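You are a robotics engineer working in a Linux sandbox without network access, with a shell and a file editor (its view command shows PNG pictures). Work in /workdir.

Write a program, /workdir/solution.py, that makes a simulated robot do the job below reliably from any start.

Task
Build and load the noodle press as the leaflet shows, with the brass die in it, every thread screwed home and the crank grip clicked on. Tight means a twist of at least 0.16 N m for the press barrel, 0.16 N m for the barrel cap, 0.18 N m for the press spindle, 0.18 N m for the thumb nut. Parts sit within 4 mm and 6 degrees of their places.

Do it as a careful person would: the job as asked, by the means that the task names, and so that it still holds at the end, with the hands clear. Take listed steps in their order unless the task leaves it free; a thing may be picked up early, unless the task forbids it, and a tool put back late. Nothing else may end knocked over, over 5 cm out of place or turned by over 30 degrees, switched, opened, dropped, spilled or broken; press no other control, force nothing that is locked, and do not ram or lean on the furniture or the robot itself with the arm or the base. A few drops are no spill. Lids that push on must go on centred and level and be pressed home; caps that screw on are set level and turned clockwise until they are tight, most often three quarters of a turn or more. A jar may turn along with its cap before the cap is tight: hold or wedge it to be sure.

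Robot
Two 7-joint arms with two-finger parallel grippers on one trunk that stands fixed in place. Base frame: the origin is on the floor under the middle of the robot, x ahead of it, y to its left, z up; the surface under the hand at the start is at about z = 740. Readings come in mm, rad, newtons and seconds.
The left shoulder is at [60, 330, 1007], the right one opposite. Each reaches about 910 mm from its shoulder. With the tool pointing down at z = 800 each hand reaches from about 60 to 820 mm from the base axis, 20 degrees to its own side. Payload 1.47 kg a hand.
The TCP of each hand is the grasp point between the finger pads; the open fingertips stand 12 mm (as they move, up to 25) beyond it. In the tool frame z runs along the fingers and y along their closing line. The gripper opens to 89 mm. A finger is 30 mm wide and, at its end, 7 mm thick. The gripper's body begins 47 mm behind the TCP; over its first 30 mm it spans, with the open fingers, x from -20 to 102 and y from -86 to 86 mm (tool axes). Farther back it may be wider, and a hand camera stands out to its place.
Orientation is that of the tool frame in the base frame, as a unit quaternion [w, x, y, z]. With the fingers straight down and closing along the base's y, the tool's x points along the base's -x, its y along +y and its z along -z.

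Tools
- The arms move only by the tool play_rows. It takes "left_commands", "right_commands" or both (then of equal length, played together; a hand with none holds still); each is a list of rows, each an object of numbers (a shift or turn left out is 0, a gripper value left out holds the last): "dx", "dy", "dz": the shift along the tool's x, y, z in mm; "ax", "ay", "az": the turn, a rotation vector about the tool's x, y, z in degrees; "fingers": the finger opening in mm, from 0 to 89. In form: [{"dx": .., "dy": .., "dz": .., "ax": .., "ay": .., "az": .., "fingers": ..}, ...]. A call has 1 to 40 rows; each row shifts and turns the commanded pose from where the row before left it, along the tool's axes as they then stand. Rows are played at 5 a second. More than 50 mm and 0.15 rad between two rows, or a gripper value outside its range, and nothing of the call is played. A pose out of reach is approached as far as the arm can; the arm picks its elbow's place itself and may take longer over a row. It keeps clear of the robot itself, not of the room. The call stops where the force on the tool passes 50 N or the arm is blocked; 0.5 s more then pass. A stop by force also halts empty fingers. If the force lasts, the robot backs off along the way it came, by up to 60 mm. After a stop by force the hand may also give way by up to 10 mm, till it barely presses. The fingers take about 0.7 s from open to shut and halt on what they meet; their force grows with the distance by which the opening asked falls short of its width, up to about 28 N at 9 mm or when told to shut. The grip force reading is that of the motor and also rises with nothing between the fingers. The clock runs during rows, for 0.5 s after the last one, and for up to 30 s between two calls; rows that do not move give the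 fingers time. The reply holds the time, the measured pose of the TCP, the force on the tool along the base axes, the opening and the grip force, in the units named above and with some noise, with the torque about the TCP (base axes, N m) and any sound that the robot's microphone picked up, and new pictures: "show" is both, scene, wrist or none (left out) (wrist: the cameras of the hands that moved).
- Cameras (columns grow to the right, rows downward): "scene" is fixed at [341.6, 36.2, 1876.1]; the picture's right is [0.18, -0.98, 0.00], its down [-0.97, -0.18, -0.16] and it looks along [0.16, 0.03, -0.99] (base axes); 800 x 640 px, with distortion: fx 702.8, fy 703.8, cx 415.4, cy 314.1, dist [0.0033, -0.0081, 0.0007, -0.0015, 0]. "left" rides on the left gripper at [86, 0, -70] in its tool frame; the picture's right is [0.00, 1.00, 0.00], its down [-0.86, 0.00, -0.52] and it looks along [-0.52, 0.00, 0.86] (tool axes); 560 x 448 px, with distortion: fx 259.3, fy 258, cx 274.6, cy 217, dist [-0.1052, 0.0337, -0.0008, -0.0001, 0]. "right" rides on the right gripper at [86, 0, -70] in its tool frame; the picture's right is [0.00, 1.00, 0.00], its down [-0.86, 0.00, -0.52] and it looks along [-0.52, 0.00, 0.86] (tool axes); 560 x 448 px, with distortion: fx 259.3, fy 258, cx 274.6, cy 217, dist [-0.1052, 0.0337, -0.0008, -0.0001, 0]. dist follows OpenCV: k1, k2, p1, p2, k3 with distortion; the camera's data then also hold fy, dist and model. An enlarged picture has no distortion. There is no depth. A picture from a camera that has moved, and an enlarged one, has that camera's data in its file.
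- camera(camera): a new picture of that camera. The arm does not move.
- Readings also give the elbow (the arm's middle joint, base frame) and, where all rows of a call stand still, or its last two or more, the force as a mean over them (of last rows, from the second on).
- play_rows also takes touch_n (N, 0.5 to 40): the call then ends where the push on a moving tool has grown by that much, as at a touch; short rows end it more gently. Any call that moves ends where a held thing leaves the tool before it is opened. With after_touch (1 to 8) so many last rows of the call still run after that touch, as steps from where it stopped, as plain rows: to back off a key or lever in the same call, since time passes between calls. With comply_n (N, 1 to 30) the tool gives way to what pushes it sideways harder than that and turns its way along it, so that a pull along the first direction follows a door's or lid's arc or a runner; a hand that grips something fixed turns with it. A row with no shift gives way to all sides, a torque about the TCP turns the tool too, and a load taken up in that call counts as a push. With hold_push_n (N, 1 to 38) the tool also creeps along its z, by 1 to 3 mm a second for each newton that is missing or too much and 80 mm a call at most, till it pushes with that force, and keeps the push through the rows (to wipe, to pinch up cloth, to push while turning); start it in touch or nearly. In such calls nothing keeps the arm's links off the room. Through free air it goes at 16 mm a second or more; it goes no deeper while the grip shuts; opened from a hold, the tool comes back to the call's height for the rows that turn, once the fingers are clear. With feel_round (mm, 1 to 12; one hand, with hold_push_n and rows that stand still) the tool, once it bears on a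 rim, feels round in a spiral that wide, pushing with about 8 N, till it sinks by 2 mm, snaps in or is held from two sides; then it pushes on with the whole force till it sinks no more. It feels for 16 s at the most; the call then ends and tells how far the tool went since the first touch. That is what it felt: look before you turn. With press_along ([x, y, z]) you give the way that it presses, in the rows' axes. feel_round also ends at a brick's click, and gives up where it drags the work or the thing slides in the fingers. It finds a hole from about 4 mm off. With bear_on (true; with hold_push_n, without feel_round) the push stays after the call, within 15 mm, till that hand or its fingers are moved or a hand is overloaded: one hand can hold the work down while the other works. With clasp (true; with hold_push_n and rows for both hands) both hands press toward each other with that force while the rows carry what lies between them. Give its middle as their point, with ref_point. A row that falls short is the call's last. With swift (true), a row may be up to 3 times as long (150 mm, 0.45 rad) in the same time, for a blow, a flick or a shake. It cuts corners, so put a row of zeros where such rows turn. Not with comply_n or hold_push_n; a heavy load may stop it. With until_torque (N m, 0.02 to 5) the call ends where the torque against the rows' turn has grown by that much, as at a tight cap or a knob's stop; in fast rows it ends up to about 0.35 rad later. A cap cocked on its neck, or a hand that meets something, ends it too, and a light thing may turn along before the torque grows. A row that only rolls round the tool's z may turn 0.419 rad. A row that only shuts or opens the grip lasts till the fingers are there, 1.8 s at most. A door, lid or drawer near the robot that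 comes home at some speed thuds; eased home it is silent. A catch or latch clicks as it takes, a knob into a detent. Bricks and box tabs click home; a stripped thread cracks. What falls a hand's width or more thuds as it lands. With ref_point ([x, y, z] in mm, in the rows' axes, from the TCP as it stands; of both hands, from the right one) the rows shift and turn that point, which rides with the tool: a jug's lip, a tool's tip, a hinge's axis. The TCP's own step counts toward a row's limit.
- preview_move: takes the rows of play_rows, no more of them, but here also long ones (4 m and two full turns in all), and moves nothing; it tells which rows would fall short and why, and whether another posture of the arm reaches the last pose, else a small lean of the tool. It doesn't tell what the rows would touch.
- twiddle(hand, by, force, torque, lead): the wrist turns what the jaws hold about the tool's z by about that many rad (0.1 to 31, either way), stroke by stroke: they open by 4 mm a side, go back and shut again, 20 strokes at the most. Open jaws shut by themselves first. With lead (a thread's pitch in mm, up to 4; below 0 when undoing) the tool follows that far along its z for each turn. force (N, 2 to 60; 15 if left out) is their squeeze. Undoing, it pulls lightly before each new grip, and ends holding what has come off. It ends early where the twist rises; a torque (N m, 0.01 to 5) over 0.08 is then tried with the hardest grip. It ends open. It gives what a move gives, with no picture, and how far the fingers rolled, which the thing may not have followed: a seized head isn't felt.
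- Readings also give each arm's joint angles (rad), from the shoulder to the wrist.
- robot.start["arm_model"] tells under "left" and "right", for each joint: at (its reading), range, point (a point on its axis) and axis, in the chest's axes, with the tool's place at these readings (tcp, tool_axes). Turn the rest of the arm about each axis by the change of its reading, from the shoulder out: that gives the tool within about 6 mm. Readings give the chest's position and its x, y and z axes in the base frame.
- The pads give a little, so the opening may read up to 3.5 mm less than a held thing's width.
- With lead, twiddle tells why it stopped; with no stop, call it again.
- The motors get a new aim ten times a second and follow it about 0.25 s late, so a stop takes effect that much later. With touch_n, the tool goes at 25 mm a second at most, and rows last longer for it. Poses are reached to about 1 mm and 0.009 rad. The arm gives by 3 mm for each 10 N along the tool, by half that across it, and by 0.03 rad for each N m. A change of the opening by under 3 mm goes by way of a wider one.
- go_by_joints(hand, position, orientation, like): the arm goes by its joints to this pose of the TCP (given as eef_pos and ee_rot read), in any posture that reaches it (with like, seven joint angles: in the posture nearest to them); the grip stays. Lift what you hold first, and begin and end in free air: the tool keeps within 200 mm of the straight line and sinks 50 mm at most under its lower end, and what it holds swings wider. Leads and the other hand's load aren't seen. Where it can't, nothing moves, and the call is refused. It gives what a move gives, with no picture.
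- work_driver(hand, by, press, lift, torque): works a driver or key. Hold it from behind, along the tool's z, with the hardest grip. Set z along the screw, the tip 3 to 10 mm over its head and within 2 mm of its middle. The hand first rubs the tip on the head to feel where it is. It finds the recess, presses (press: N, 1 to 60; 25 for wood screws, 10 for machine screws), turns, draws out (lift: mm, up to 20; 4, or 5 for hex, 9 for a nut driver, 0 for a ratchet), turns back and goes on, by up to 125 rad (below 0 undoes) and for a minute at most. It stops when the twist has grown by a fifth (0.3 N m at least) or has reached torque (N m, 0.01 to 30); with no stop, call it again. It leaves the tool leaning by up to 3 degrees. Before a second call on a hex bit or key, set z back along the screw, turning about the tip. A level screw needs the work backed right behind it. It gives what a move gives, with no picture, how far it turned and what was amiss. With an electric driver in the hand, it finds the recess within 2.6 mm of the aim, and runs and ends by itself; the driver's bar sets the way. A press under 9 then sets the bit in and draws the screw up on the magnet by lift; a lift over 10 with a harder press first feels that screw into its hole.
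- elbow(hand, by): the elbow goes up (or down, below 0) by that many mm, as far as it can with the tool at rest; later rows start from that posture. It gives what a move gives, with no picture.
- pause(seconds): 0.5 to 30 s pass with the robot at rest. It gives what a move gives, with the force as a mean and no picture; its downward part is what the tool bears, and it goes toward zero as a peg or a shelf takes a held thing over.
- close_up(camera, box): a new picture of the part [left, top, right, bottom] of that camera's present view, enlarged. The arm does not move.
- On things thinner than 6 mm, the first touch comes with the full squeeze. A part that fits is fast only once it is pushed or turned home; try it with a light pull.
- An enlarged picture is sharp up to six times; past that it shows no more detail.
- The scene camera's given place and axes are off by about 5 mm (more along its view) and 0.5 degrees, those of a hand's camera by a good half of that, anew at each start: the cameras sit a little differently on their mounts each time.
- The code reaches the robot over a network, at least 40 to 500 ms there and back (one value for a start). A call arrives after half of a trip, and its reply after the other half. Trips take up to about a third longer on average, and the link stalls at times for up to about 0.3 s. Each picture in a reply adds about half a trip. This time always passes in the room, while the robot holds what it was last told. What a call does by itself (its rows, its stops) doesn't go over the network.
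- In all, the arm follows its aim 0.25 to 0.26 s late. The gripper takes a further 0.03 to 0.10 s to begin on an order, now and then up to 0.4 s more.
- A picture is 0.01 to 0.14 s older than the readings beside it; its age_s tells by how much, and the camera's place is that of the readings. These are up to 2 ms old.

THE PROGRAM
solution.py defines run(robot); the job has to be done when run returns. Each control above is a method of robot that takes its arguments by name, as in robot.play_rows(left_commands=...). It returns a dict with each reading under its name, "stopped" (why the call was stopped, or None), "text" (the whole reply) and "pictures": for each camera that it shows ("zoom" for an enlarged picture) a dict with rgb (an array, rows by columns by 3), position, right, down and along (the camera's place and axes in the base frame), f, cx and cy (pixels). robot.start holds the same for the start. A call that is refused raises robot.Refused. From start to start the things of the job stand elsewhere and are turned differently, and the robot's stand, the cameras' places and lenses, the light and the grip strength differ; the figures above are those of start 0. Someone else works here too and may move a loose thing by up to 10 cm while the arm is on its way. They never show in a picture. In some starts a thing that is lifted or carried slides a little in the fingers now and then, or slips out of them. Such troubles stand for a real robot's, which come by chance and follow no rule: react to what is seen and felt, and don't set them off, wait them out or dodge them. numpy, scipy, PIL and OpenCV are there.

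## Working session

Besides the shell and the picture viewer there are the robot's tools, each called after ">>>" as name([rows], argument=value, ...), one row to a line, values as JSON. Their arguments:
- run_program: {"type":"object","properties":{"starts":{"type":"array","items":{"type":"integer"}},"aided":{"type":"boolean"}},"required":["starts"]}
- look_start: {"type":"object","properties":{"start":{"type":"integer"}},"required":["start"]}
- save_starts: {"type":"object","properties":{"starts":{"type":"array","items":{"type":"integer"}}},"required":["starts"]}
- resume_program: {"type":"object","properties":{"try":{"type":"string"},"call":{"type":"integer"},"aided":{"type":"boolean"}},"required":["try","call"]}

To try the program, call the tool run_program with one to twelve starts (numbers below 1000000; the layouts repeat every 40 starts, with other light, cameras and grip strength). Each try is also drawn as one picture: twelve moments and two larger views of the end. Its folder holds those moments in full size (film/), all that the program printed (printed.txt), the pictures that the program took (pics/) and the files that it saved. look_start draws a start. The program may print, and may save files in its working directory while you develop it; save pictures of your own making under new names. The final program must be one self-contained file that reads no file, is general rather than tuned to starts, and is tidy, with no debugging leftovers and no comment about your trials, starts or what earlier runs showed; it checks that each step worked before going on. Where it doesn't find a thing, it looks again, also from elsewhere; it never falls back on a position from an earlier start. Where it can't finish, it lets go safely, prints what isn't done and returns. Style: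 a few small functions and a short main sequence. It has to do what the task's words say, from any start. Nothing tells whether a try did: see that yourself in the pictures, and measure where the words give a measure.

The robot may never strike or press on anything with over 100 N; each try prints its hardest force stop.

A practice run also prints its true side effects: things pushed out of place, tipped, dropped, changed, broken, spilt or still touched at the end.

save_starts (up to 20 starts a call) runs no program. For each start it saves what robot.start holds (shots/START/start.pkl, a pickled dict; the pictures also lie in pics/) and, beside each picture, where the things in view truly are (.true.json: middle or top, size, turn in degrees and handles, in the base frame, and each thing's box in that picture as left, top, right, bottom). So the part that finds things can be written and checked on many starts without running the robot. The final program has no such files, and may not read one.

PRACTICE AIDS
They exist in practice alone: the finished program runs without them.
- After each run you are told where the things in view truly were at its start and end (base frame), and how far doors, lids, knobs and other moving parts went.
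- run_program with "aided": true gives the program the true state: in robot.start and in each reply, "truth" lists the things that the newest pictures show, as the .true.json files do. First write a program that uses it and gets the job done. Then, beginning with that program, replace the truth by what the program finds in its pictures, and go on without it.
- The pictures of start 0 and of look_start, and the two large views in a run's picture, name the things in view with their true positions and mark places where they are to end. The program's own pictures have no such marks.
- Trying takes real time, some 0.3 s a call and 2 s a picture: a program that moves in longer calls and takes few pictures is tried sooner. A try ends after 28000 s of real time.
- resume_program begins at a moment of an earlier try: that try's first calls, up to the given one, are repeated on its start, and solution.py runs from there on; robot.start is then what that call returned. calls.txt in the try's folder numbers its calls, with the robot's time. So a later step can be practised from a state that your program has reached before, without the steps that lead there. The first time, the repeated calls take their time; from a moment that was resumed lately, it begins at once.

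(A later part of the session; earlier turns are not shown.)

```bash
cd /workdir && cat src/f_bench.py src/g_grasp.py
```

```text
# ---------------------------------------------------------------- knowing the table

FAR = 740                       # the leaflet and the starch stand beyond this x
SURE = {"stand": 0.55, "rack": 0.55, "press crank": 0.55, "catch bowl": 0.6, "press barrel": 0.6}


def rests(name):
    """The ways in which a thing may rest on the table, as poses at x = y = 0."""
    yaws = {"stand": (-8, 0, 8), "rack": range(0, 360, 15), "press crank": range(0, 360, 15)}.get(name, (0,))
    return [frame((0, 0, BOARD if name == "stand" else TABLE), yaw) for yaw in yaws]


def footprint(name, pose):
    return cv2.convexHull(np.float32(apply(pose, points_of(SHAPES[name]))[:, :2]))


def collide(one, other):
    """Whether two footprints share much of their room."""
    return cv2.intersectConvexConvex(one, other)[0] > 0.3 * min(cv2.contourArea(one), cv2.contourArea(other))


class Bench:
    """The arms, and where everything on the table is."""

    def __init__(self, robot):
        self.robot, self.arms = robot, [Arm(robot, side) for side in ("left", "right")]
        self.poses = {}
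        self.offset = np.zeros(3)   # the correction of the fixed camera's place
        self.fitted = []            # the parts that are in their places
        self.racked = set(IN_RACK)  # the parts that still stand in the rack
        x, y = np.meshgrid(*[np.arange(*span, Plan.CELL) for span in Plan.AREA.T])
        self.walls = np.uint8(x > FAR)              # where something tall may stand
        self.slopes = np.where(y > -200, 2.2, 100)  # the leaflet, on the left, leans back

    def shape(self, names):
        return [piece for name in names if name in self.poses for piece in moved(SHAPES[name], self.poses[name])]

    def looks(self, name):
        """A thing's shape, with what stands in it."""
        inside = self.racked if name == "rack" else ()
        return SHAPES[name] + [piece for part in inside for piece in moved(SHAPES[part], IN_RACK[part]) if piece[1][:, 2].max() > 30]

    def relief(self, target=None):
        """The height map of the table, in which a hand may come close to the target, or reach into the bowl."""
        walls = cv2.dilate(self.walls, round_brush(5))
        walls = np.float32(walls * np.minimum(TABLE + self.slopes * Plan.CELL * np.cumsum(walls, axis=1), 1020))
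        return Relief(self.shape(set(self.poses) - {target}), walls, self.shape({target} - {BOWL}))

    def travel(self, arm, goal):
        """Takes an arm to a stance by a free way, with the other arm parked."""
        for other in self.arms:
            if other is not arm:
                self.park(other)
        way = route(arm, self.relief(), arm.unwound(goal), arm.opening, arm.load.points() if arm.load else NOTHING)
        if way is None:
            raise Trouble(f"the {arm.side} arm has no free way")
        arm.move(*way)

    def park(self, arm):
        if length(arm.stance - arm.parking) > 10:
            self.travel(arm, arm.parking)
        arm.unfold()

    def overviews(self):
        """Views of the table: first the fixed camera's, then those of the hands from several sides."""
        screen = self.shape(self.fitted)
        picture = self.robot.camera(camera="scene")["pictures"]["scene"]
        view = View(picture, screen=screen + [piece for arm in self.arms for piece in arm.shape()])
        view.pose[:3, 3] += self.offset
        yield view
        for x, y, z, yaw in ((250, 560, 1080, 100), (470, 380, 1120, -125), (480, 170, 1130, 0)):
            for arm in self.arms:
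                self.travel(arm, np.array([x, y * arm.sign, z, yaw * arm.sign, 0, 0]))
                view = arm.view()
                view.screen = view.screen + screen
                yield view

    def survey(self):
        """Finds every loose thing anew, from as many views as it takes."""
        for arm in self.arms:
            self.park(arm)
        fixed = {name: self.poses[name] for name in self.poses if name in ["stand"] + self.fitted}
        wanted = [name for name in SHAPES if name not in fixed and name not in self.racked]
        sightings = []
        for view in self.overviews():
            plan = Plan(view)
            for name in wanted:
                sightings += [(score, name, pose) for score, pose in plan.search(self.looks(name), rests(name))]
            poses, doubt = dict(fixed), False
            for score, name, pose in sorted(sightings, key=first, reverse=True):
                taken = any(collide(footprint(name, pose), footprint(*thing)) for thing in poses.items())
                if score > 0.45 and name not in poses and not taken:
                    poses[name], doubt = pose, doubt or score < SURE.get(name, 0.7)
            self.poses.update(poses)
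            if "rack" in poses:
                self.poses.update({name: poses["rack"] @ IN_RACK[name] for name in self.racked})
            self.walls &= plan.blocked(self.shape(self.poses))
            if set(wanted) <= set(poses) and not doubt:
                return
        if not set(wanted) <= set(self.poses):
            raise Trouble("not found: " + ", ".join(set(wanted) - set(self.poses)))

    def update(self, view):
        """Corrects the places of the loose things that a view shows well."""
        plan = Plan(view)
        for name in set(self.poses) - {"stand", *self.fitted, *self.racked}:
            score, pose = plan.slide(self.looks(name), self.poses[name], 22)
            if score > SURE.get(name, 0.7) - 0.15:
                self.poses[name] = pose
        self.poses.update({name: self.poses["rack"] @ IN_RACK[name] for name in self.racked})

    def calibrate(self, arm):
        """Works out the hand camera's true pose and the stand's from several views of the stand's screws."""
        stand, sightings = self.poses["stand"], []
        for turn, *point in ((-125, -30, 70, 230), (-60, -20, -70, 170), (0, -40, 0, 230), (60, -20, 70, 170), (125, -30, -70, 230)):
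            stance = holding(point, stand[:3, 3], (arm.bearing(stand[:3, 3]) + turn, 0, 0))
            while arm.strain(stance[None]) > 0.96:
                stance[:2] += 0.03 * (arm.shoulder[:2] - stance[:2])
            self.travel(arm, stance)
            arm.play([{}])
            view = arm.view()
            plan = Plan(view)
            _, board = plan.slide(SHAPES["stand"], stand, 25)
            for screw in SCREWS:
                score, rough = plan.slide(screw, board, 12)
                quality, pose = view.refine(screw, rough, (2, 2, 0, 0, 0, 0))
                if score > 0.2 and quality > 0.5:
                    middle = points_of(screw).mean(0)
                    sightings.append((view, middle, view.pixels(apply(pose, middle))))

        def misses(guess):
            found = [guess[:6] * np.repeat([0.02, 0.2], 3)]
            for view, middle, pixel in sightings:
                view.pose, place = view.given @ twist(guess[:6]), apply(stand @ frame((*guess[6:8], 0), guess[8]), middle)
                found.append((view.pixels(place) - pixel) * length(place - view.pose[:3, 3]) / view.picture["f"])
            return np.concatenate(found)

        fit = least_squares(misses, np.zeros(9), loss="soft_l1", f_scale=0.3)
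        if len(sightings) < 9 or np.median(abs(fit.fun)) > 0.5:
            raise Trouble(f"the {arm.side} camera did not see the stand well")
        arm.mount = twist(fit.x[:6])
        arm.stand = stand @ frame((*fit.x[6:8], 0), fit.x[8])
        shift = (arm.stand - stand)[:3, 3]
        self.offset += shift
        self.poses = {name: frame(shift) @ pose for name, pose in self.poses.items()} | {"stand": arm.stand}


# ---------------------------------------------------------------- choosing grasps

ALL_ROUND = range(0, 360, 15)
ENTRY = frame((-105, 0, 16))    # from here the bowl is carried in under the bridge


@dataclass
class Hold:
    """A way to hold a part: its pose in the tool's frame, and its width between the fingers."""
    name: str
    pose: np.ndarray
    width: float

    def points(self):
        return apply(self.pose, points_of(SHAPES[self.name])[::4])

    def stance(self, pose):
        """The stance that has the part at this pose."""
        return stance_of(pose @ np.linalg.inv(self.pose))


def pinches(name, place, width, yaws):
    """Holds on an upright round piece of a part, with the fingertips down to `place`."""
    for tilt, yaw in itertools.product((0, 15, -15, 30, 45), yaws):
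        back = np.clip(0.3 * tilt, -8, 8)
        rise = (15 - abs(back)) * np.sin(np.radians(abs(tilt)))
        stance = holding((-back, 0, fingertip(width)), place + rise * UP, (yaw, tilt, 0))
        yield Hold(name, np.linalg.inv(tools(stance)), width)


def holds(name, any_end=False):
    """The ways to hold a part; with `any_end` the crank may also be taken by its pin."""
    step = STEPS[name]
    if name == BOWL:
        rim = [holding((0, 0, 1), (-51.5, 0, 46), angles) for angles in ((-90, 0, 13), (90, 0, -13))]
        return [Hold(name, np.linalg.inv(tools(stance)), step.width) for stance in rim]
    found = list(pinches(name, step.bite * UP, step.width, (0, 180) if name == CRANK else (0,)))
    if name == CRANK and any_end:
        found += pinches(name, PIN[:3, 3] + 6 * UP, 8, range(0, 360, 30))
    return found


def best_approach(arm, relief, hold, pose, turns=ALL_ROUND, lift=0.0):
    """The best approach that has a held part at a pose, or at that pose turned about its own axis.

    It starts at least `lift` above, and with the fingertips well over the part's top."""
    openings, load = (hold.width + 4, hold.width + SLACK), hold.points()
    top, options = apply(pose, points_of(SHAPES[hold.name]))[:, 2].max(), []
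    for turn in turns:
        stance = hold.stance(pose @ frame(yaw=turn))
        tips = apply(tools(stance), list(itertools.product((-15, 15), (-15, 15), [fingertip(hold.width)])))
        options.append(approach(arm, relief, stance, openings, max(lift, top + 19 - tips[:, 2].min()), load))
    return min(filter(None, options), key=cost, default=None)


def turns_of(name):
    """The turns about its own axis that leave a part as it is."""
    return (0,) if name == CRANK else ALL_ROUND


def seat(bench, arm, name, height):
    """A part's pose over its place, with its foot at a height over the board."""
    if name == GRIP:
        return frame((*(bench.poses[CRANK] @ PIN)[:2, 3], BOARD + height))
    return arm.stand @ frame((0, STEPS[name].aside, height), -90 if name == CRANK else 0)


def place_approach(bench, arm, relief, hold, spot=None):
    """The approach to a part's place on the press, or else to a spot on the table."""
    step = STEPS[hold.name]
    if spot is not None:
        return best_approach(arm, relief, hold, spot)
    if hold.name == BOWL:
        entry = arm.stand @ ENTRY
        free = relief.clear(apply(entry, np.vstack([ring(radius, 0) for radius in (10, 25, 40)])), GAPS[0])
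        return best_approach(arm, relief, hold, entry, (0,)) if free else None
    pose = seat(bench, arm, hold.name, step.rest + 2)
    return best_approach(arm, relief, hold, pose, turns_of(hold.name), step.rim - step.rest + 15)


def choose(bench, name, spot=None):
    """The best (approach, hold) for taking a part such that it can then be put down; None if there is none."""
    relief, options = bench.relief(name), []
    for hold, arm in itertools.product(holds(name, spot is not None), bench.arms):
        pick = best_approach(arm, relief, hold, bench.poses[name], turns_of(name))
        place = pick and place_approach(bench, arm, relief, hold, spot)
        if place:
            options.append((pick.cost + place.cost, pick, hold))
    return min(options, key=first)[1:] if options else None


def spare_spots(bench, name):
    """Free spots on the table for a part, the roomiest and handiest first."""
    taken = bench.shape(set(bench.poses) - {name})
    if BOWL not in bench.fitted:
        taken += moved(block("", (-280, 0), (-70, 70), (0, 1)), bench.poses["stand"])
    room = Relief.CELL * cv2.distanceTransform(np.uint8(Relief.drawn(taken) == TABLE), cv2.DIST_L2, 5)
    radius, spots = length(points_of(SHAPES[name])[:, :2]).max(), []
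    for x, y in itertools.product(range(280, 660, 30), range(-450, 451, 30)):
        column, line = np.int32(((x, y) - Relief.CORNER) / Relief.CELL)
        spare = room[line, column] - radius
        if spare > 15:
            spots.append((min(spare, 70) - 0.1 * np.hypot(x - 380, y), frame((x, y, TABLE))))
    return [spot for _, spot in sorted(spots, key=first, reverse=True)[:40:4]]


def in_the_way(bench, name):
    """The parts that must be set aside so that this one can be fitted in its turn; it may be itself."""
    order, future = list(STEPS), copy.copy(bench)
    future.poses = dict(bench.poses)
    for done in order[:order.index(name)]:
        if done not in bench.fitted:
            future.poses[done] = seat(future, bench.arms[0], done, STEPS[done].seat)
    poses = future.poses

    def works(without):
        future.poses = {thing: poses[thing] for thing in poses if thing not in without}
        return choose(future, name) is not None

    others = set(order[order.index(name) + 1:]) - {"press spindle"}
    if works(()):
        return []
    if not works(others):
        return [name]
    for other in sorted(others):
        if works(others - {other}):
            others.remove(other)
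    return sorted(others)
```

```bash
cd /workdir && cat src/h_work.py; cat dev/shim.py dev/x2.py dev/pr.sh dev/logs.py
```

```text
# ---------------------------------------------------------------- the work

def measure(arm, name, pose, spans, pivot=None, shape=None):
    """Fits a part to a close-up of where it is thought to be; None if it isn't seen there."""
    shape = shape or SHAPES[name]
    quality, found = arm.view(apply(pose, points_of(shape))).refine(shape, pose, spans, pivot)
    return found if quality > 0.28 else None


def take(bench, name, spot=None):
    """Picks a part up in a way that suits its place, or that spot on the table; returns the arm."""
    for first_look in (True, False):
        choice = choose(bench, name, spot)
        if choice is None:
            raise Trouble(f"the {name} is out of the hands' reach")
        pick, hold = choice
        arm = pick.arm
        arm.fingers(hold.width + SLACK)
        bench.travel(arm, pick.hover)
        if first_look:
            arm.play([{}])
            bench.update(arm.view())
    arm.settle(pick.hover, tolerance=1)
    pose = measure(arm, name, bench.poses[name], (10, 10, 0, 0, 0, 8 * (name == CRANK)))
    if pose is None:
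        raise Trouble(f"the {name} is not where it was")
    stance = arm.unwound(stance_of(pose @ np.linalg.inv(bench.poses[name]) @ tools(pick.stance)))
    bench.poses[name] = pose
    reach_down(arm, stance, hold)
    arm.fingers(0)
    if abs(arm.opening - hold.width) > 4:
        arm.fingers(hold.width + SLACK)
        raise Trouble(f"the fingers missed the {name}")
    slip = list(row(arm.tool, tools(stance)).values()) * np.array([1, 0, 1, 0, 1, 0])
    arm.load = Hold(name, twist(slip) @ hold.pose, hold.width)
    check_load(arm)
    del bench.poses[name]
    bench.racked.discard(name)
    arm.move(raised(stance, 10), step=4)
    arm.move(raised(stance, pick.hover[2] - stance[2]), step=20)
    return arm


def reach_down(arm, stance, hold):
    """Lowers the open fingers round a part."""
    arm.settle(raised(stance, arm.stance[2] - stance[2]), tolerance=0.8)
    if arm.move(raised(stance, 2), step=4, touch_n=5):
        raise Trouble(f"the fingers met something beside the {hold.name}")
    arm.settle(stance, (0, 0, fingertip(hold.width)))


def check_load(arm):
    """Looks at how the part lies in the fingers now."""
    hold = arm.load
    pose = measure(arm, hold.name, arm.tool @ hold.pose, (7, 0, 7, 0, 10, 0), arm.tool @ frame((0, 0, 15)))


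def lower(arm, depth):
    """Lowers the load slowly, by this much or until it bears on something."""
    return arm.move(raised(arm.stance, -depth), step=1, touch_n=4)


def insert(arm, pose, rim):
    """Lowers the load into a place whose mouth is `rim` above the pose."""
    foot = arm.load.pose[:3, 3]
    arm.settle(raised(arm.unwound(arm.load.stance(pose)), rim + 3), foot)
    lower(arm, rim + 4.5)
    if apply(arm.tool, foot)[2] - pose[2, 3] > 2.5:
        down = (-arm.tool[2, :3]).tolist()
        arm.play([{}] * 3, hold_push_n=8, feel_round=4, press_along=down)
        lower(arm, apply(arm.tool, foot)[2] - pose[2, 3] + 1.5)
    return apply(arm.tool, foot)[2] - pose[2, 3] < 2.5


def let_go(bench, arm):
    hold, arm.load = arm.load, None
    bench.poses[hold.name] = arm.tool @ hold.pose
    arm.fingers(hold.width + (SLACK - 2))


def put(bench, arm, spot=None):
    """Carries the load to its place, or to a spot on the table, and lets it go there."""
    name, step = arm.load.name, STEPS[arm.load.name]
    place = place_approach(bench, arm, bench.relief(), arm.load, spot)
    if place is None:
        raise Trouble(f"the {name} can't be put down as it is held")
    pose = tools(place.stance) @ arm.load.pose
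    bench.travel(arm, place.hover)
    if spot is None and name == GRIP:
        arm.settle(place.hover, tolerance=1)
        crank = bench.poses[CRANK]
        found = measure(arm, CRANK, crank, (1, 1, 0, 0, 0, 8), shape=SHAPES[CRANK][-5:])
        bench.poses[CRANK] = crank if found is None else found
        pose[:2, 3] = seat(bench, arm, name, 0)[:2, 3]
    for _ in range(3):
        arm.settle(place.hover, tolerance=1)
        check_load(arm)
        if spot is None and name == BOWL:
            return slide_in(bench, arm, pose)
        if insert(arm, pose, 2) if spot is not None else insert(arm, frame(-2 * UP) @ pose, step.rim - step.rest):
            break
    else:
        raise Trouble(f"the {name} does not go in")
    if spot is None and name == GRIP:
        click(arm)
    let_go(bench, arm)
    if spot is None:
        bench.poses[name] = seat(bench, arm, name, step.rest if step.lead else step.seat)
        bench.fitted.append(name)
    if spot is not None or not step.lead or abs(place.stance[4]) > 3:
        arm.move(raised(arm.stance, 10), step=5)
        arm.move(place.hover, step=15)


def slide_in(bench, arm, entry):
    """Sets the bowl down under the bridge, as far in as the hand goes."""
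    foot = arm.load.pose[:3, 3]
    inner = arm.stand @ frame((-25, 0, 0))
    stance = arm.unwound(arm.load.stance(entry))
    arm.settle(stance, foot)
    stance = arm.unwound(arm.load.stance(frame(16 * UP) @ inner))
    if arm.move(stance, step=4, touch_n=4):
        raise Trouble("the bowl met something on its way in")
    arm.settle(raised(stance, -10), foot)
    lower(arm, 12)
    let_go(bench, arm)
    bench.poses[BOWL] = inner
    bench.fitted.append(BOWL)
    arm.move(stance_of_near(arm, arm.tool @ frame((0, 0, -45))), step=5)


def stance_of_near(arm, tool):
    return arm.unwound(stance_of(tool))


def push_bowl(bench, arm):
    """Pushes the bowl with the shut fingers until it meets the stop pins."""
    tip, lean = (0, 0, fingertip(0)), 30 * np.sign(arm.stance[5])
    angles = (arm.stance[3], 0, lean)
    start, end = (holding(tip, apply(arm.stand, (x, 0, 26)), angles) for x in (-95, -50))
    arm.fingers(0)
    arm.move(raised(start, 45), step=15)
    arm.settle(start)
    met = arm.move(end, step=1.2, touch_n=2.5)
    reached = apply(np.linalg.inv(arm.stand) @ arm.tool, tip)
    arm.move(start, raised(start, 100), step=15)
    bench.poses[BOWL] = arm.stand
    print("BOWL", met, reached)


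def screw(bench, arm, name):
    """Turns a part that rests at the start of its thread until it is tight."""
    step, hold = STEPS[name], holds(name)[0]
    if arm.stance[2] > tools(hold.stance(bench.poses[name]))[2, 3] + 10:
        relief = bench.relief(name)
        options = [best_approach(other, relief, hold, seat(bench, other, name, step.rest + 2)) for other in bench.arms]
        grasp = min(filter(None, options), key=cost)
        arm = grasp.arm
        arm.fingers(hold.width + SLACK)
        bench.travel(arm, grasp.hover)
        reach_down(arm, raised(grasp.stance, -2), hold)
    for _ in range(6):
        reply = bench.robot.twiddle(hand=arm.side, by=30, lead=step.lead, force=20, torque=step.torque)
        arm.note(reply, anew=True)
        if reply["stopped"]:
            break
    bench.poses[name] = seat(bench, arm, name, step.seat)
    top = points_of(bench.shape([name]))[:, 2].max()
    arm.move(raised(arm.stance, top + 19 + fingertip(hold.width) - arm.stance[2]), step=10)
    if "torque asked" not in (reply["stopped"] or ""):
        raise Trouble(f"the {name} did not get tight")
    return arm


def click(arm):
    """Presses the grip home and tries it with a light pull."""
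    arm.play([{}] * 8, hold_push_n=12, press_along=(-arm.tool[2, :3]).tolist())
    return arm.move(raised(arm.stance, 8), step=1, touch_n=14)


def set_aside(bench, name):
    spot = next((spot for spot in spare_spots(bench, name) if choose(bench, name, spot)), None)
    if spot is None:
        raise Trouble(f"the {name} can't be set aside")
    put(bench, take(bench, name, spot), spot)


def fit(bench, name):
    step = STEPS[name]
    for other in in_the_way(bench, name):
        set_aside(bench, other)
    arm = take(bench, name)
    put(bench, arm)
    if name == BOWL:
        push_bowl(bench, arm)
    if step.lead:
        arm = screw(bench, arm, name)
    arm.play([{}])
    measure(arm, name, bench.poses[name], (8, 8, 0, 0, 0, 0))
    if name == "thumb nut":
        found = measure(arm, CRANK, bench.poses[CRANK], (0, 0, 0, 0, 0, 35))
        bench.poses[CRANK] = bench.poses[CRANK] if found is None else found


def recover(bench):
    for arm in bench.arms:
        if arm.load:
            relief = bench.relief()
            spot = next(spot for spot in spare_spots(bench, arm.load.name) if place_approach(bench, arm, relief, arm.load, spot))
            put(bench, arm, spot)
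    bench.survey()


def persist(bench, action, *arguments, tries=4):
    for _ in range(tries):
        try:
            return action(*arguments)
        except Trouble as trouble:
            print(f"Looking again: {trouble}.")
            recover(bench)
    raise Trouble("gave up")


def job(bench):
    for arm in bench.arms:
        arm.unfold()
        arm.move(arm.parking)
    bench.survey()
    for arm in bench.arms:
        bench.calibrate(arm)
    for name in STEPS:
        if name == "press barrel":
            for later in list(STEPS)[5:]:
                persist(bench, lambda: [set_aside(bench, other) for other in in_the_way(bench, later)])
        persist(bench, fit, bench, name)
    for arm in bench.arms:
        bench.park(arm)


# ================================================================ DEV SHIM
import pickle, time, traceback
np.set_printoptions(precision=2, suppress=True, linewidth=200)
LOG = []; JOINTS = []
TRUTH = {}
NOW = [0.0]
class Proxy:
    def __init__(self, robot):
        self._r = robot; self.start = robot.start; self.Refused = robot.Refused; self.n = 0
        self._truth(robot.start)
    def _truth(self, r):
        for t in r.get('truth', []) or []:
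            TRUTH[t['name']] = t
    def __getattr__(self, name):
        f = getattr(self._r, name)
        def call(**k):
            r = f(**k); self.n += 1
            self._truth(r); NOW[0] = r.get('time', NOW[0])
            if name not in ('camera', 'close_up'):
                extra = [l for l in r['text'].split('\n') if l and (not l.startswith(('left', 'right', 'time', 'chest', 'truth', 'stops so far')) or 'reach' in l)]
                for sd in ('left', 'right'):
                    if sd + '_joint angles' in r: JOINTS.append(r[sd + '_joint angles'])
                if extra:
                    side = 'left' if 'left_commands' in k or k.get('hand') == 'left' else 'right'
                    print(f'   [{self.n} t{NOW[0]:.0f}]', name, {a: b for a, b in k.items() if 'commands' not in a}, r[side + '_eef_pos'], r[side + '_ft_force'], r[side + '_opening'], [e[:200] for e in extra])
            return r
        return call
_View_init = View.__init__
def _init(self, picture, *a, **k):
    _View_init(self, picture, *a, **k)
    LOG.append(dict(view=self, t=NOW[0], truth=dict(TRUTH), arms=[(a.side, a.tool.copy(), a.opening, a.load and (a.load.name, a.load.pose.copy())) for a in ARMS], by=[f.name for f in traceback.extract_stack()[-6:-1]]))
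View.__init__ = _init
ARMS = []
_Arm_init = Arm.__init__
def _ainit(self, *a):
    _Arm_init(self, *a); ARMS.append(self)
Arm.__init__ = _ainit
def dump(extra=None):
    out = []
    for l in LOG:
        v = l['view']
        out.append({**{k: x for k, x in l.items() if k != 'view'}, 'picture': v.picture, 'mount': np.linalg.inv(v.given) @ v.pose,
                    'screen': v.screen, 'table': v.table})
    pickle.dump(dict(views=out, extra=extra), open('log.pkl', 'wb'))
def tstr(name):
    t = TRUTH.get(name)
    return t and f"T{t['centre']} yaw{t['yaw']} tilt{t['tilt']} z{t['foot_top_z']}"
_refine = View.refine
def refine(self, shape, pose, spans, pivot=None):
    q, found = _refine(self, shape, pose, spans, pivot)
    by = [f.name for f in traceback.extract_stack()[:-1]]
    if 'calibrate' not in by:
        name = next((n for n in SHAPES if SHAPES[n] is shape), CRANK)
        LOG[-1].update(name=name, shape=shape, pose=pose, spans=spans, pivot=pivot, found=found, q=q)
        pv = frame(pose[:3, 3]) if pivot is None else frame(pose[:3, 3]) @ frame(-pivot[:3, 3]) @ pivot
        ch = np.array(list(row(pv, found @ np.linalg.inv(pose) @ pv).values()))
        held = next((a for a in ARMS if a.load and a.load.name == name), None)
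        if held and name in TRUTH and name != CRANK:
            P = points_of(SHAPES[name]); mid = apply(held.tool @ held.load.pose, (0, 0, P[:, 2].max() / 2))
            print('  INHAND', name, 'true-nominal', np.array(TRUTH[name]['centre']) - mid, 'tilt', TRUTH[name]['tilt'], 'opening', held.opening)
        print(f' see#{len(LOG)-1} t{NOW[0]:.0f} {by[-2]} {name} q{q:.2f} at {found[:3, 3]} yaw{heading(found[:3, 0]):.0f} change {ch}', tstr(name))
    return q, found
View.refine = refine
def traced(f):
    def g(*a, **k):
        arm = next((x for x in a if isinstance(x, Arm)), None)
        print(f'{f.__name__} t{NOW[0]:.0f} r{time.time() - T0:.0f} #{ROBOT[0].n}', [x for x in a if isinstance(x, str)], arm and (arm.side, arm.stance))
        r = f(*a, **k)
        if f.__name__ == 'insert': print('  inserted', r, apply(arm.tool, arm.load.pose[:3, 3]), 'aim', a[1][:3, 3])
        if f.__name__ == 'take': print('  took', r.side, r.stance, r.opening)
        return r
    return g
T0 = time.time(); ROBOT = []
for _n in ('take', 'put', 'insert', 'screw', 'push_bowl', 'recover', 'click', 'set_aside'):
    if _n in globals(): globals()[_n] = traced(globals()[_n])
def run(robot):
    robot = Proxy(robot); ROBOT.append(robot); bench = Bench(robot)
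    try: job(bench)
    except Exception: traceback.print_exc(file=__import__('sys').stdout)
    print('JOINTS', np.min(JOINTS, 0), np.max(JOINTS, 0))
    dump(bench.poses)
#!/bin/bash
# pr.sh tag : compact print of a run's log
sed -e "s/, 'stops so far[^']*'//; s/'stops so far[^']*'//; s/the commanded pose now lies[^\"]*//; s/the force on the tool changed by as much as was asked/TOUCH/; s/'press_along': \[[^]]*\]//; s/np.float64//g" /workdir/runs/$1/printed.txt | grep -v ' \[\]$' | cut -c1-${2:-260}
from core import *
import pickle,glob
from mont import mont
np.set_printoptions(precision=2,suppress=True,linewidth=200)
def load(tag):
    d=pickle.load(open(glob.glob(f'/workdir/runs/{tag}/log.pkl')[0],'rb'))
    for l in d['views']: l['v']=View(l['picture'],l['mount'],l['screen'],l['table'])
    return d['views'],d['extra']
def draw(v,shapes,z=1,im=None,col=(255,0,255)):
    if im is None:
        im=v.picture['rgb'].copy(); im[v.covered]//=2
        im=cv2.resize(im,None,fx=z,fy=z,interpolation=cv2.INTER_CUBIC)
    for sh in shapes:
        p,n,*_=v.edges(sh)
        for u in (v.pixels(p)+.5)*z-.5: cv2.circle(im,tuple(np.int32(u*16)),10,col,-1,cv2.LINE_AA,4)
    return im
```

```bash
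cd /workdir; cat dev/data.py dev/tdet.py dev/tplan.py dev/t_take.py dev/mont.py; ls shots
```

```text
import pickle,json,glob,numpy as np
def shots(s):
    d=pickle.load(open(f'/workdir/shots/{s}/start.pkl','rb'))
    out={}
    for cam,p in d['pictures'].items():
        t=json.load(open(glob.glob(f'/workdir/shots/{s}/pics/*{cam}.true.json')[0]))
        T=[v for v in t.values() if isinstance(v,list)][0]
        out[cam]=(p,{x['name']:x for x in T})
    return d,out
def layout(s):
    d,o=shots(s); T={}
    for c in o: T.update(o[c][1])
    return T
import sys,time
from core import *
from data import *
from mont import mont
np.set_printoptions(precision=2,suppress=True,linewidth=200)
def rests(n):
    if n=='stand': return [frame((0,0,BOARD),y) for y in (-10,0,10)]
    if n in('rack','press crank'): return [frame((0,0,TABLE),y) for y in range(0,360,15)]
    if n in IN_RACK: return [frame((0,0,TABLE+IN_RACK[n][2,3]))]
    return [frame((0,0,TABLE))]
TN={'saucer':'dough saucer','rack':'spindle rack'}
cam=sys.argv[1]; S=eval(sys.argv[2]) if len(sys.argv)>2 else range(20)
res={}
for s in S:
    d,o=shots(s); p,T=o[cam]; L=layout(s); t0=time.time()
    plan=Plan(View(p))
    for n,sh in SHAPES.items():
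        f=plan.search(sh,rests(n)); t=L.get(TN.get(n,n))
        if n=='stand':
            if 'dough saucer' not in L: continue
            c=np.array(L['dough saucer']['centre'][:2])+[25,230]
        elif t is None: continue
        else: c=np.array(t['centre'][:2])
        pos=lambda P: apply(P,[34 if n=='press crank' else 0,0,0])[:2]
        good=max([a for a,P in f if length(pos(P)-c)<22]+[0]); bad=max([(a,tuple(pos(P).round())) for a,P in f if length(pos(P)-c)>=35]+[(0,(0,0))])
        who=min(L,key=lambda k:length(np.array(L[k]['centre'][:2])-bad[1])); who=who if length(np.array(L[who]['centre'][:2])-bad[1])<35 else '?'
        res.setdefault(n,[]).append((s,good,bad[0],who,TN.get(n,n) in T or n=='stand'))
    print(s,round(time.time()-t0,1),end='; ',flush=True)
print()
for n,v in res.items():
    print(f'{n:14}good',' '.join(f'{int(g*100):3d}'+(' ' if vis else '*') for s,g,b,w,vis in v)); print(' '*14+'bad ',' '.join(f'{int(b*100):3d} ' for s,g,b,w,vis in v), sorted(set(w for s,g,b,w,vis in v if b>.45)))
"""offline planning test on the true layouts"""
import sys,time,pickle,re
from core import *
from data import *
np.set_printoptions(precision=0,suppress=True,linewidth=200)
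class R: pass
def true_layout(s):
    L=layout(s); P={}
    extra=EXTRA.get(s,{})
    for n,t in L.items():
        c=t['centre']
        if n=='press crank': P[n]=frame((c[0],c[1],740),t['yaw'])@frame((-34,0,0))
        elif n=='dough saucer': P['saucer']=frame((c[0],c[1],740)); P['stand']=frame((c[0]+25,c[1]+230,760))
        elif n=='spindle rack': pass
        else: P[n]=frame((c[0],c[1],t['foot_top_z'][0]))
    if 'stand' not in P: P['stand']=frame((*extra,760)); P['saucer']=frame((extra[0]-25,extra[1]-230,740))
    a,b=P['press spindle'][:3,3],P['crank grip'][:3,3]
    P['rack']=frame((a[0],a[1],740),heading(a-b))@frame((-44.6,0,0))
    return P
EXTRA={7:(515,0)}
def bench_of(s):
    d,o=shots(s); r=R(); r.start=d; b=Bench(r)
    if s==17:
        pl=Plan(View(o['scene'][0])); q=max(pl.search(SHAPES['stand'],rests('stand')),key=first)[1]; EXTRA[17]=(515 if q[0,3]<540 else 565,round(q[1,3]/50)*50)
    b.poses=true_layout(s)
    for c in o: b.walls&=Plan(View(o[c][0])).blocked(b.shape(b.poses))
    for a in b.arms: a.stance=a.parking.copy(); a.stand=b.poses['stand']
    return b
def do(b,n,spot,out):
    ch=choose(b,n,spot)
    if not ch: return False
    pick,hold=ch; arm=pick.arm
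    w1=route(arm,b.relief(),pick.hover,hold.width+SLACK)
    del b.poses[n]; rel=b.relief(); place=place_approach(b,arm,rel,hold,spot)
    w2=route(arm,rel,place.hover,hold.width,hold.points(),pick.hover)
    b.poses[n]=tools(place.stance)@hold.pose if spot is not None else seat(b,arm,n,STEPS[n].seat)
    w3=route(arm,b.relief(),arm.parking,hold.width+SLACK,start=place.hover); b.racked.discard(n)
    out.append(f"{n.split()[-1][:4]} {arm.side[0]}{pick.stance[4]+.01:.0f}/{pick.cost:.0f}+{place.cost:.0f}"+('' if w1 else ' NOWAY1')+('' if w2 else ' NOWAY2')+('' if w3 else ' NOWAY3')+('' if spot is None else f' ->{spot[:2,3]} w{hold.width}'))
    if spot is None and STEPS[n].lead and not any(best_approach(a,b.relief(n),holds(n)[0],seat(b,a,n,STEPS[n].rest+2)) for a in b.arms): out.append('**NOSCREW**')
    return True
def room(b,n,out):
    for o in in_the_way(b,n):
        if not any(do(b,o,sp,out) for sp in spare_spots(b,o)): out.append(f'**cannot stage {o}**')
if __name__=='__main__':
  for s in eval(sys.argv[1]):
    b=bench_of(s); t0=time.time(); out=[]
    for n,st in STEPS.items():
        if n=='press barrel':
            for m in list(STEPS)[5:]: room(b,m,out)
        room(b,n,out)
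        if not do(b,n,None,out):
            rel=b.relief(n); pk=[a.side[0] for a in b.arms if any(best_approach(a,rel,h,b.poses[n],turns_of(n)) for h in holds(n))]
            pl=[a.side[0] for a in b.arms if any(place_approach(b,a,rel,h) for h in holds(n))]
            out.append(f"**{n} FAIL at {b.poses[n][:2,3]} pick{pk} place{pl}**")
        b.poses[n]=seat(b,b.arms[0],n,st.seat); b.fitted.append(n); b.racked.discard(n)
    print(s,b.poses['stand'][:2,3],round(time.time()-t0),'|'.join(out),flush=True)
from logs import *
import sys
rng=np.random.default_rng(0)
span=float(sys.argv[1]); amp=float(sys.argv[2])
for tag in sys.argv[3:]:
    V,_=load(tag)
    for i,l in enumerate(V):
        if 'name' in l and 'take' in l['by'] and l['spans'][0]>=5 and l['spans'][2]==0:
            n=l['name']; t=np.array(l['truth'][n]['centre'][:2]); out=[]
            for k in range(5):
                p=l['pose'].copy()
                if n!=CRANK: p[:2,3]=t+rng.uniform(-amp,amp,2)
                else: p[:2,3]=l['found'][:2,3]+rng.uniform(-amp,amp,2)
                q,f=l['v'].refine(SHAPES[n],p,(span,span,0,0,0,6*(n==CRANK)))
                e=f[:2,3]-(t if n!=CRANK else l['found'][:2,3])
                out.append(f'{q:.2f}({e[0]:4.1f},{e[1]:4.1f})')
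            print(tag[-2:],i,n[-7:].ljust(7),*out)
import sys,pickle,numpy as np,cv2
def mont(ims,cols=2,size=None,out='/tmp/m.png'):
    size=size or (ims[0].shape[1],ims[0].shape[0])
    rows=(len(ims)+cols-1)//cols
    m=np.zeros((rows*size[1],cols*size[0],3),np.uint8)
    for j,im in enumerate(ims):
        m[(j//cols)*size[1]:(j//cols+1)*size[1],(j%cols)*size[0]:(j%cols+1)*size[0]]=cv2.resize(np.ascontiguousarray(im),size,interpolation=cv2.INTER_AREA)
    cv2.imwrite(out,m[...,::-1])
0
1
10
11
12
13
14
15
16
17
18
19
2
3
4
5
6
7
8
9
```

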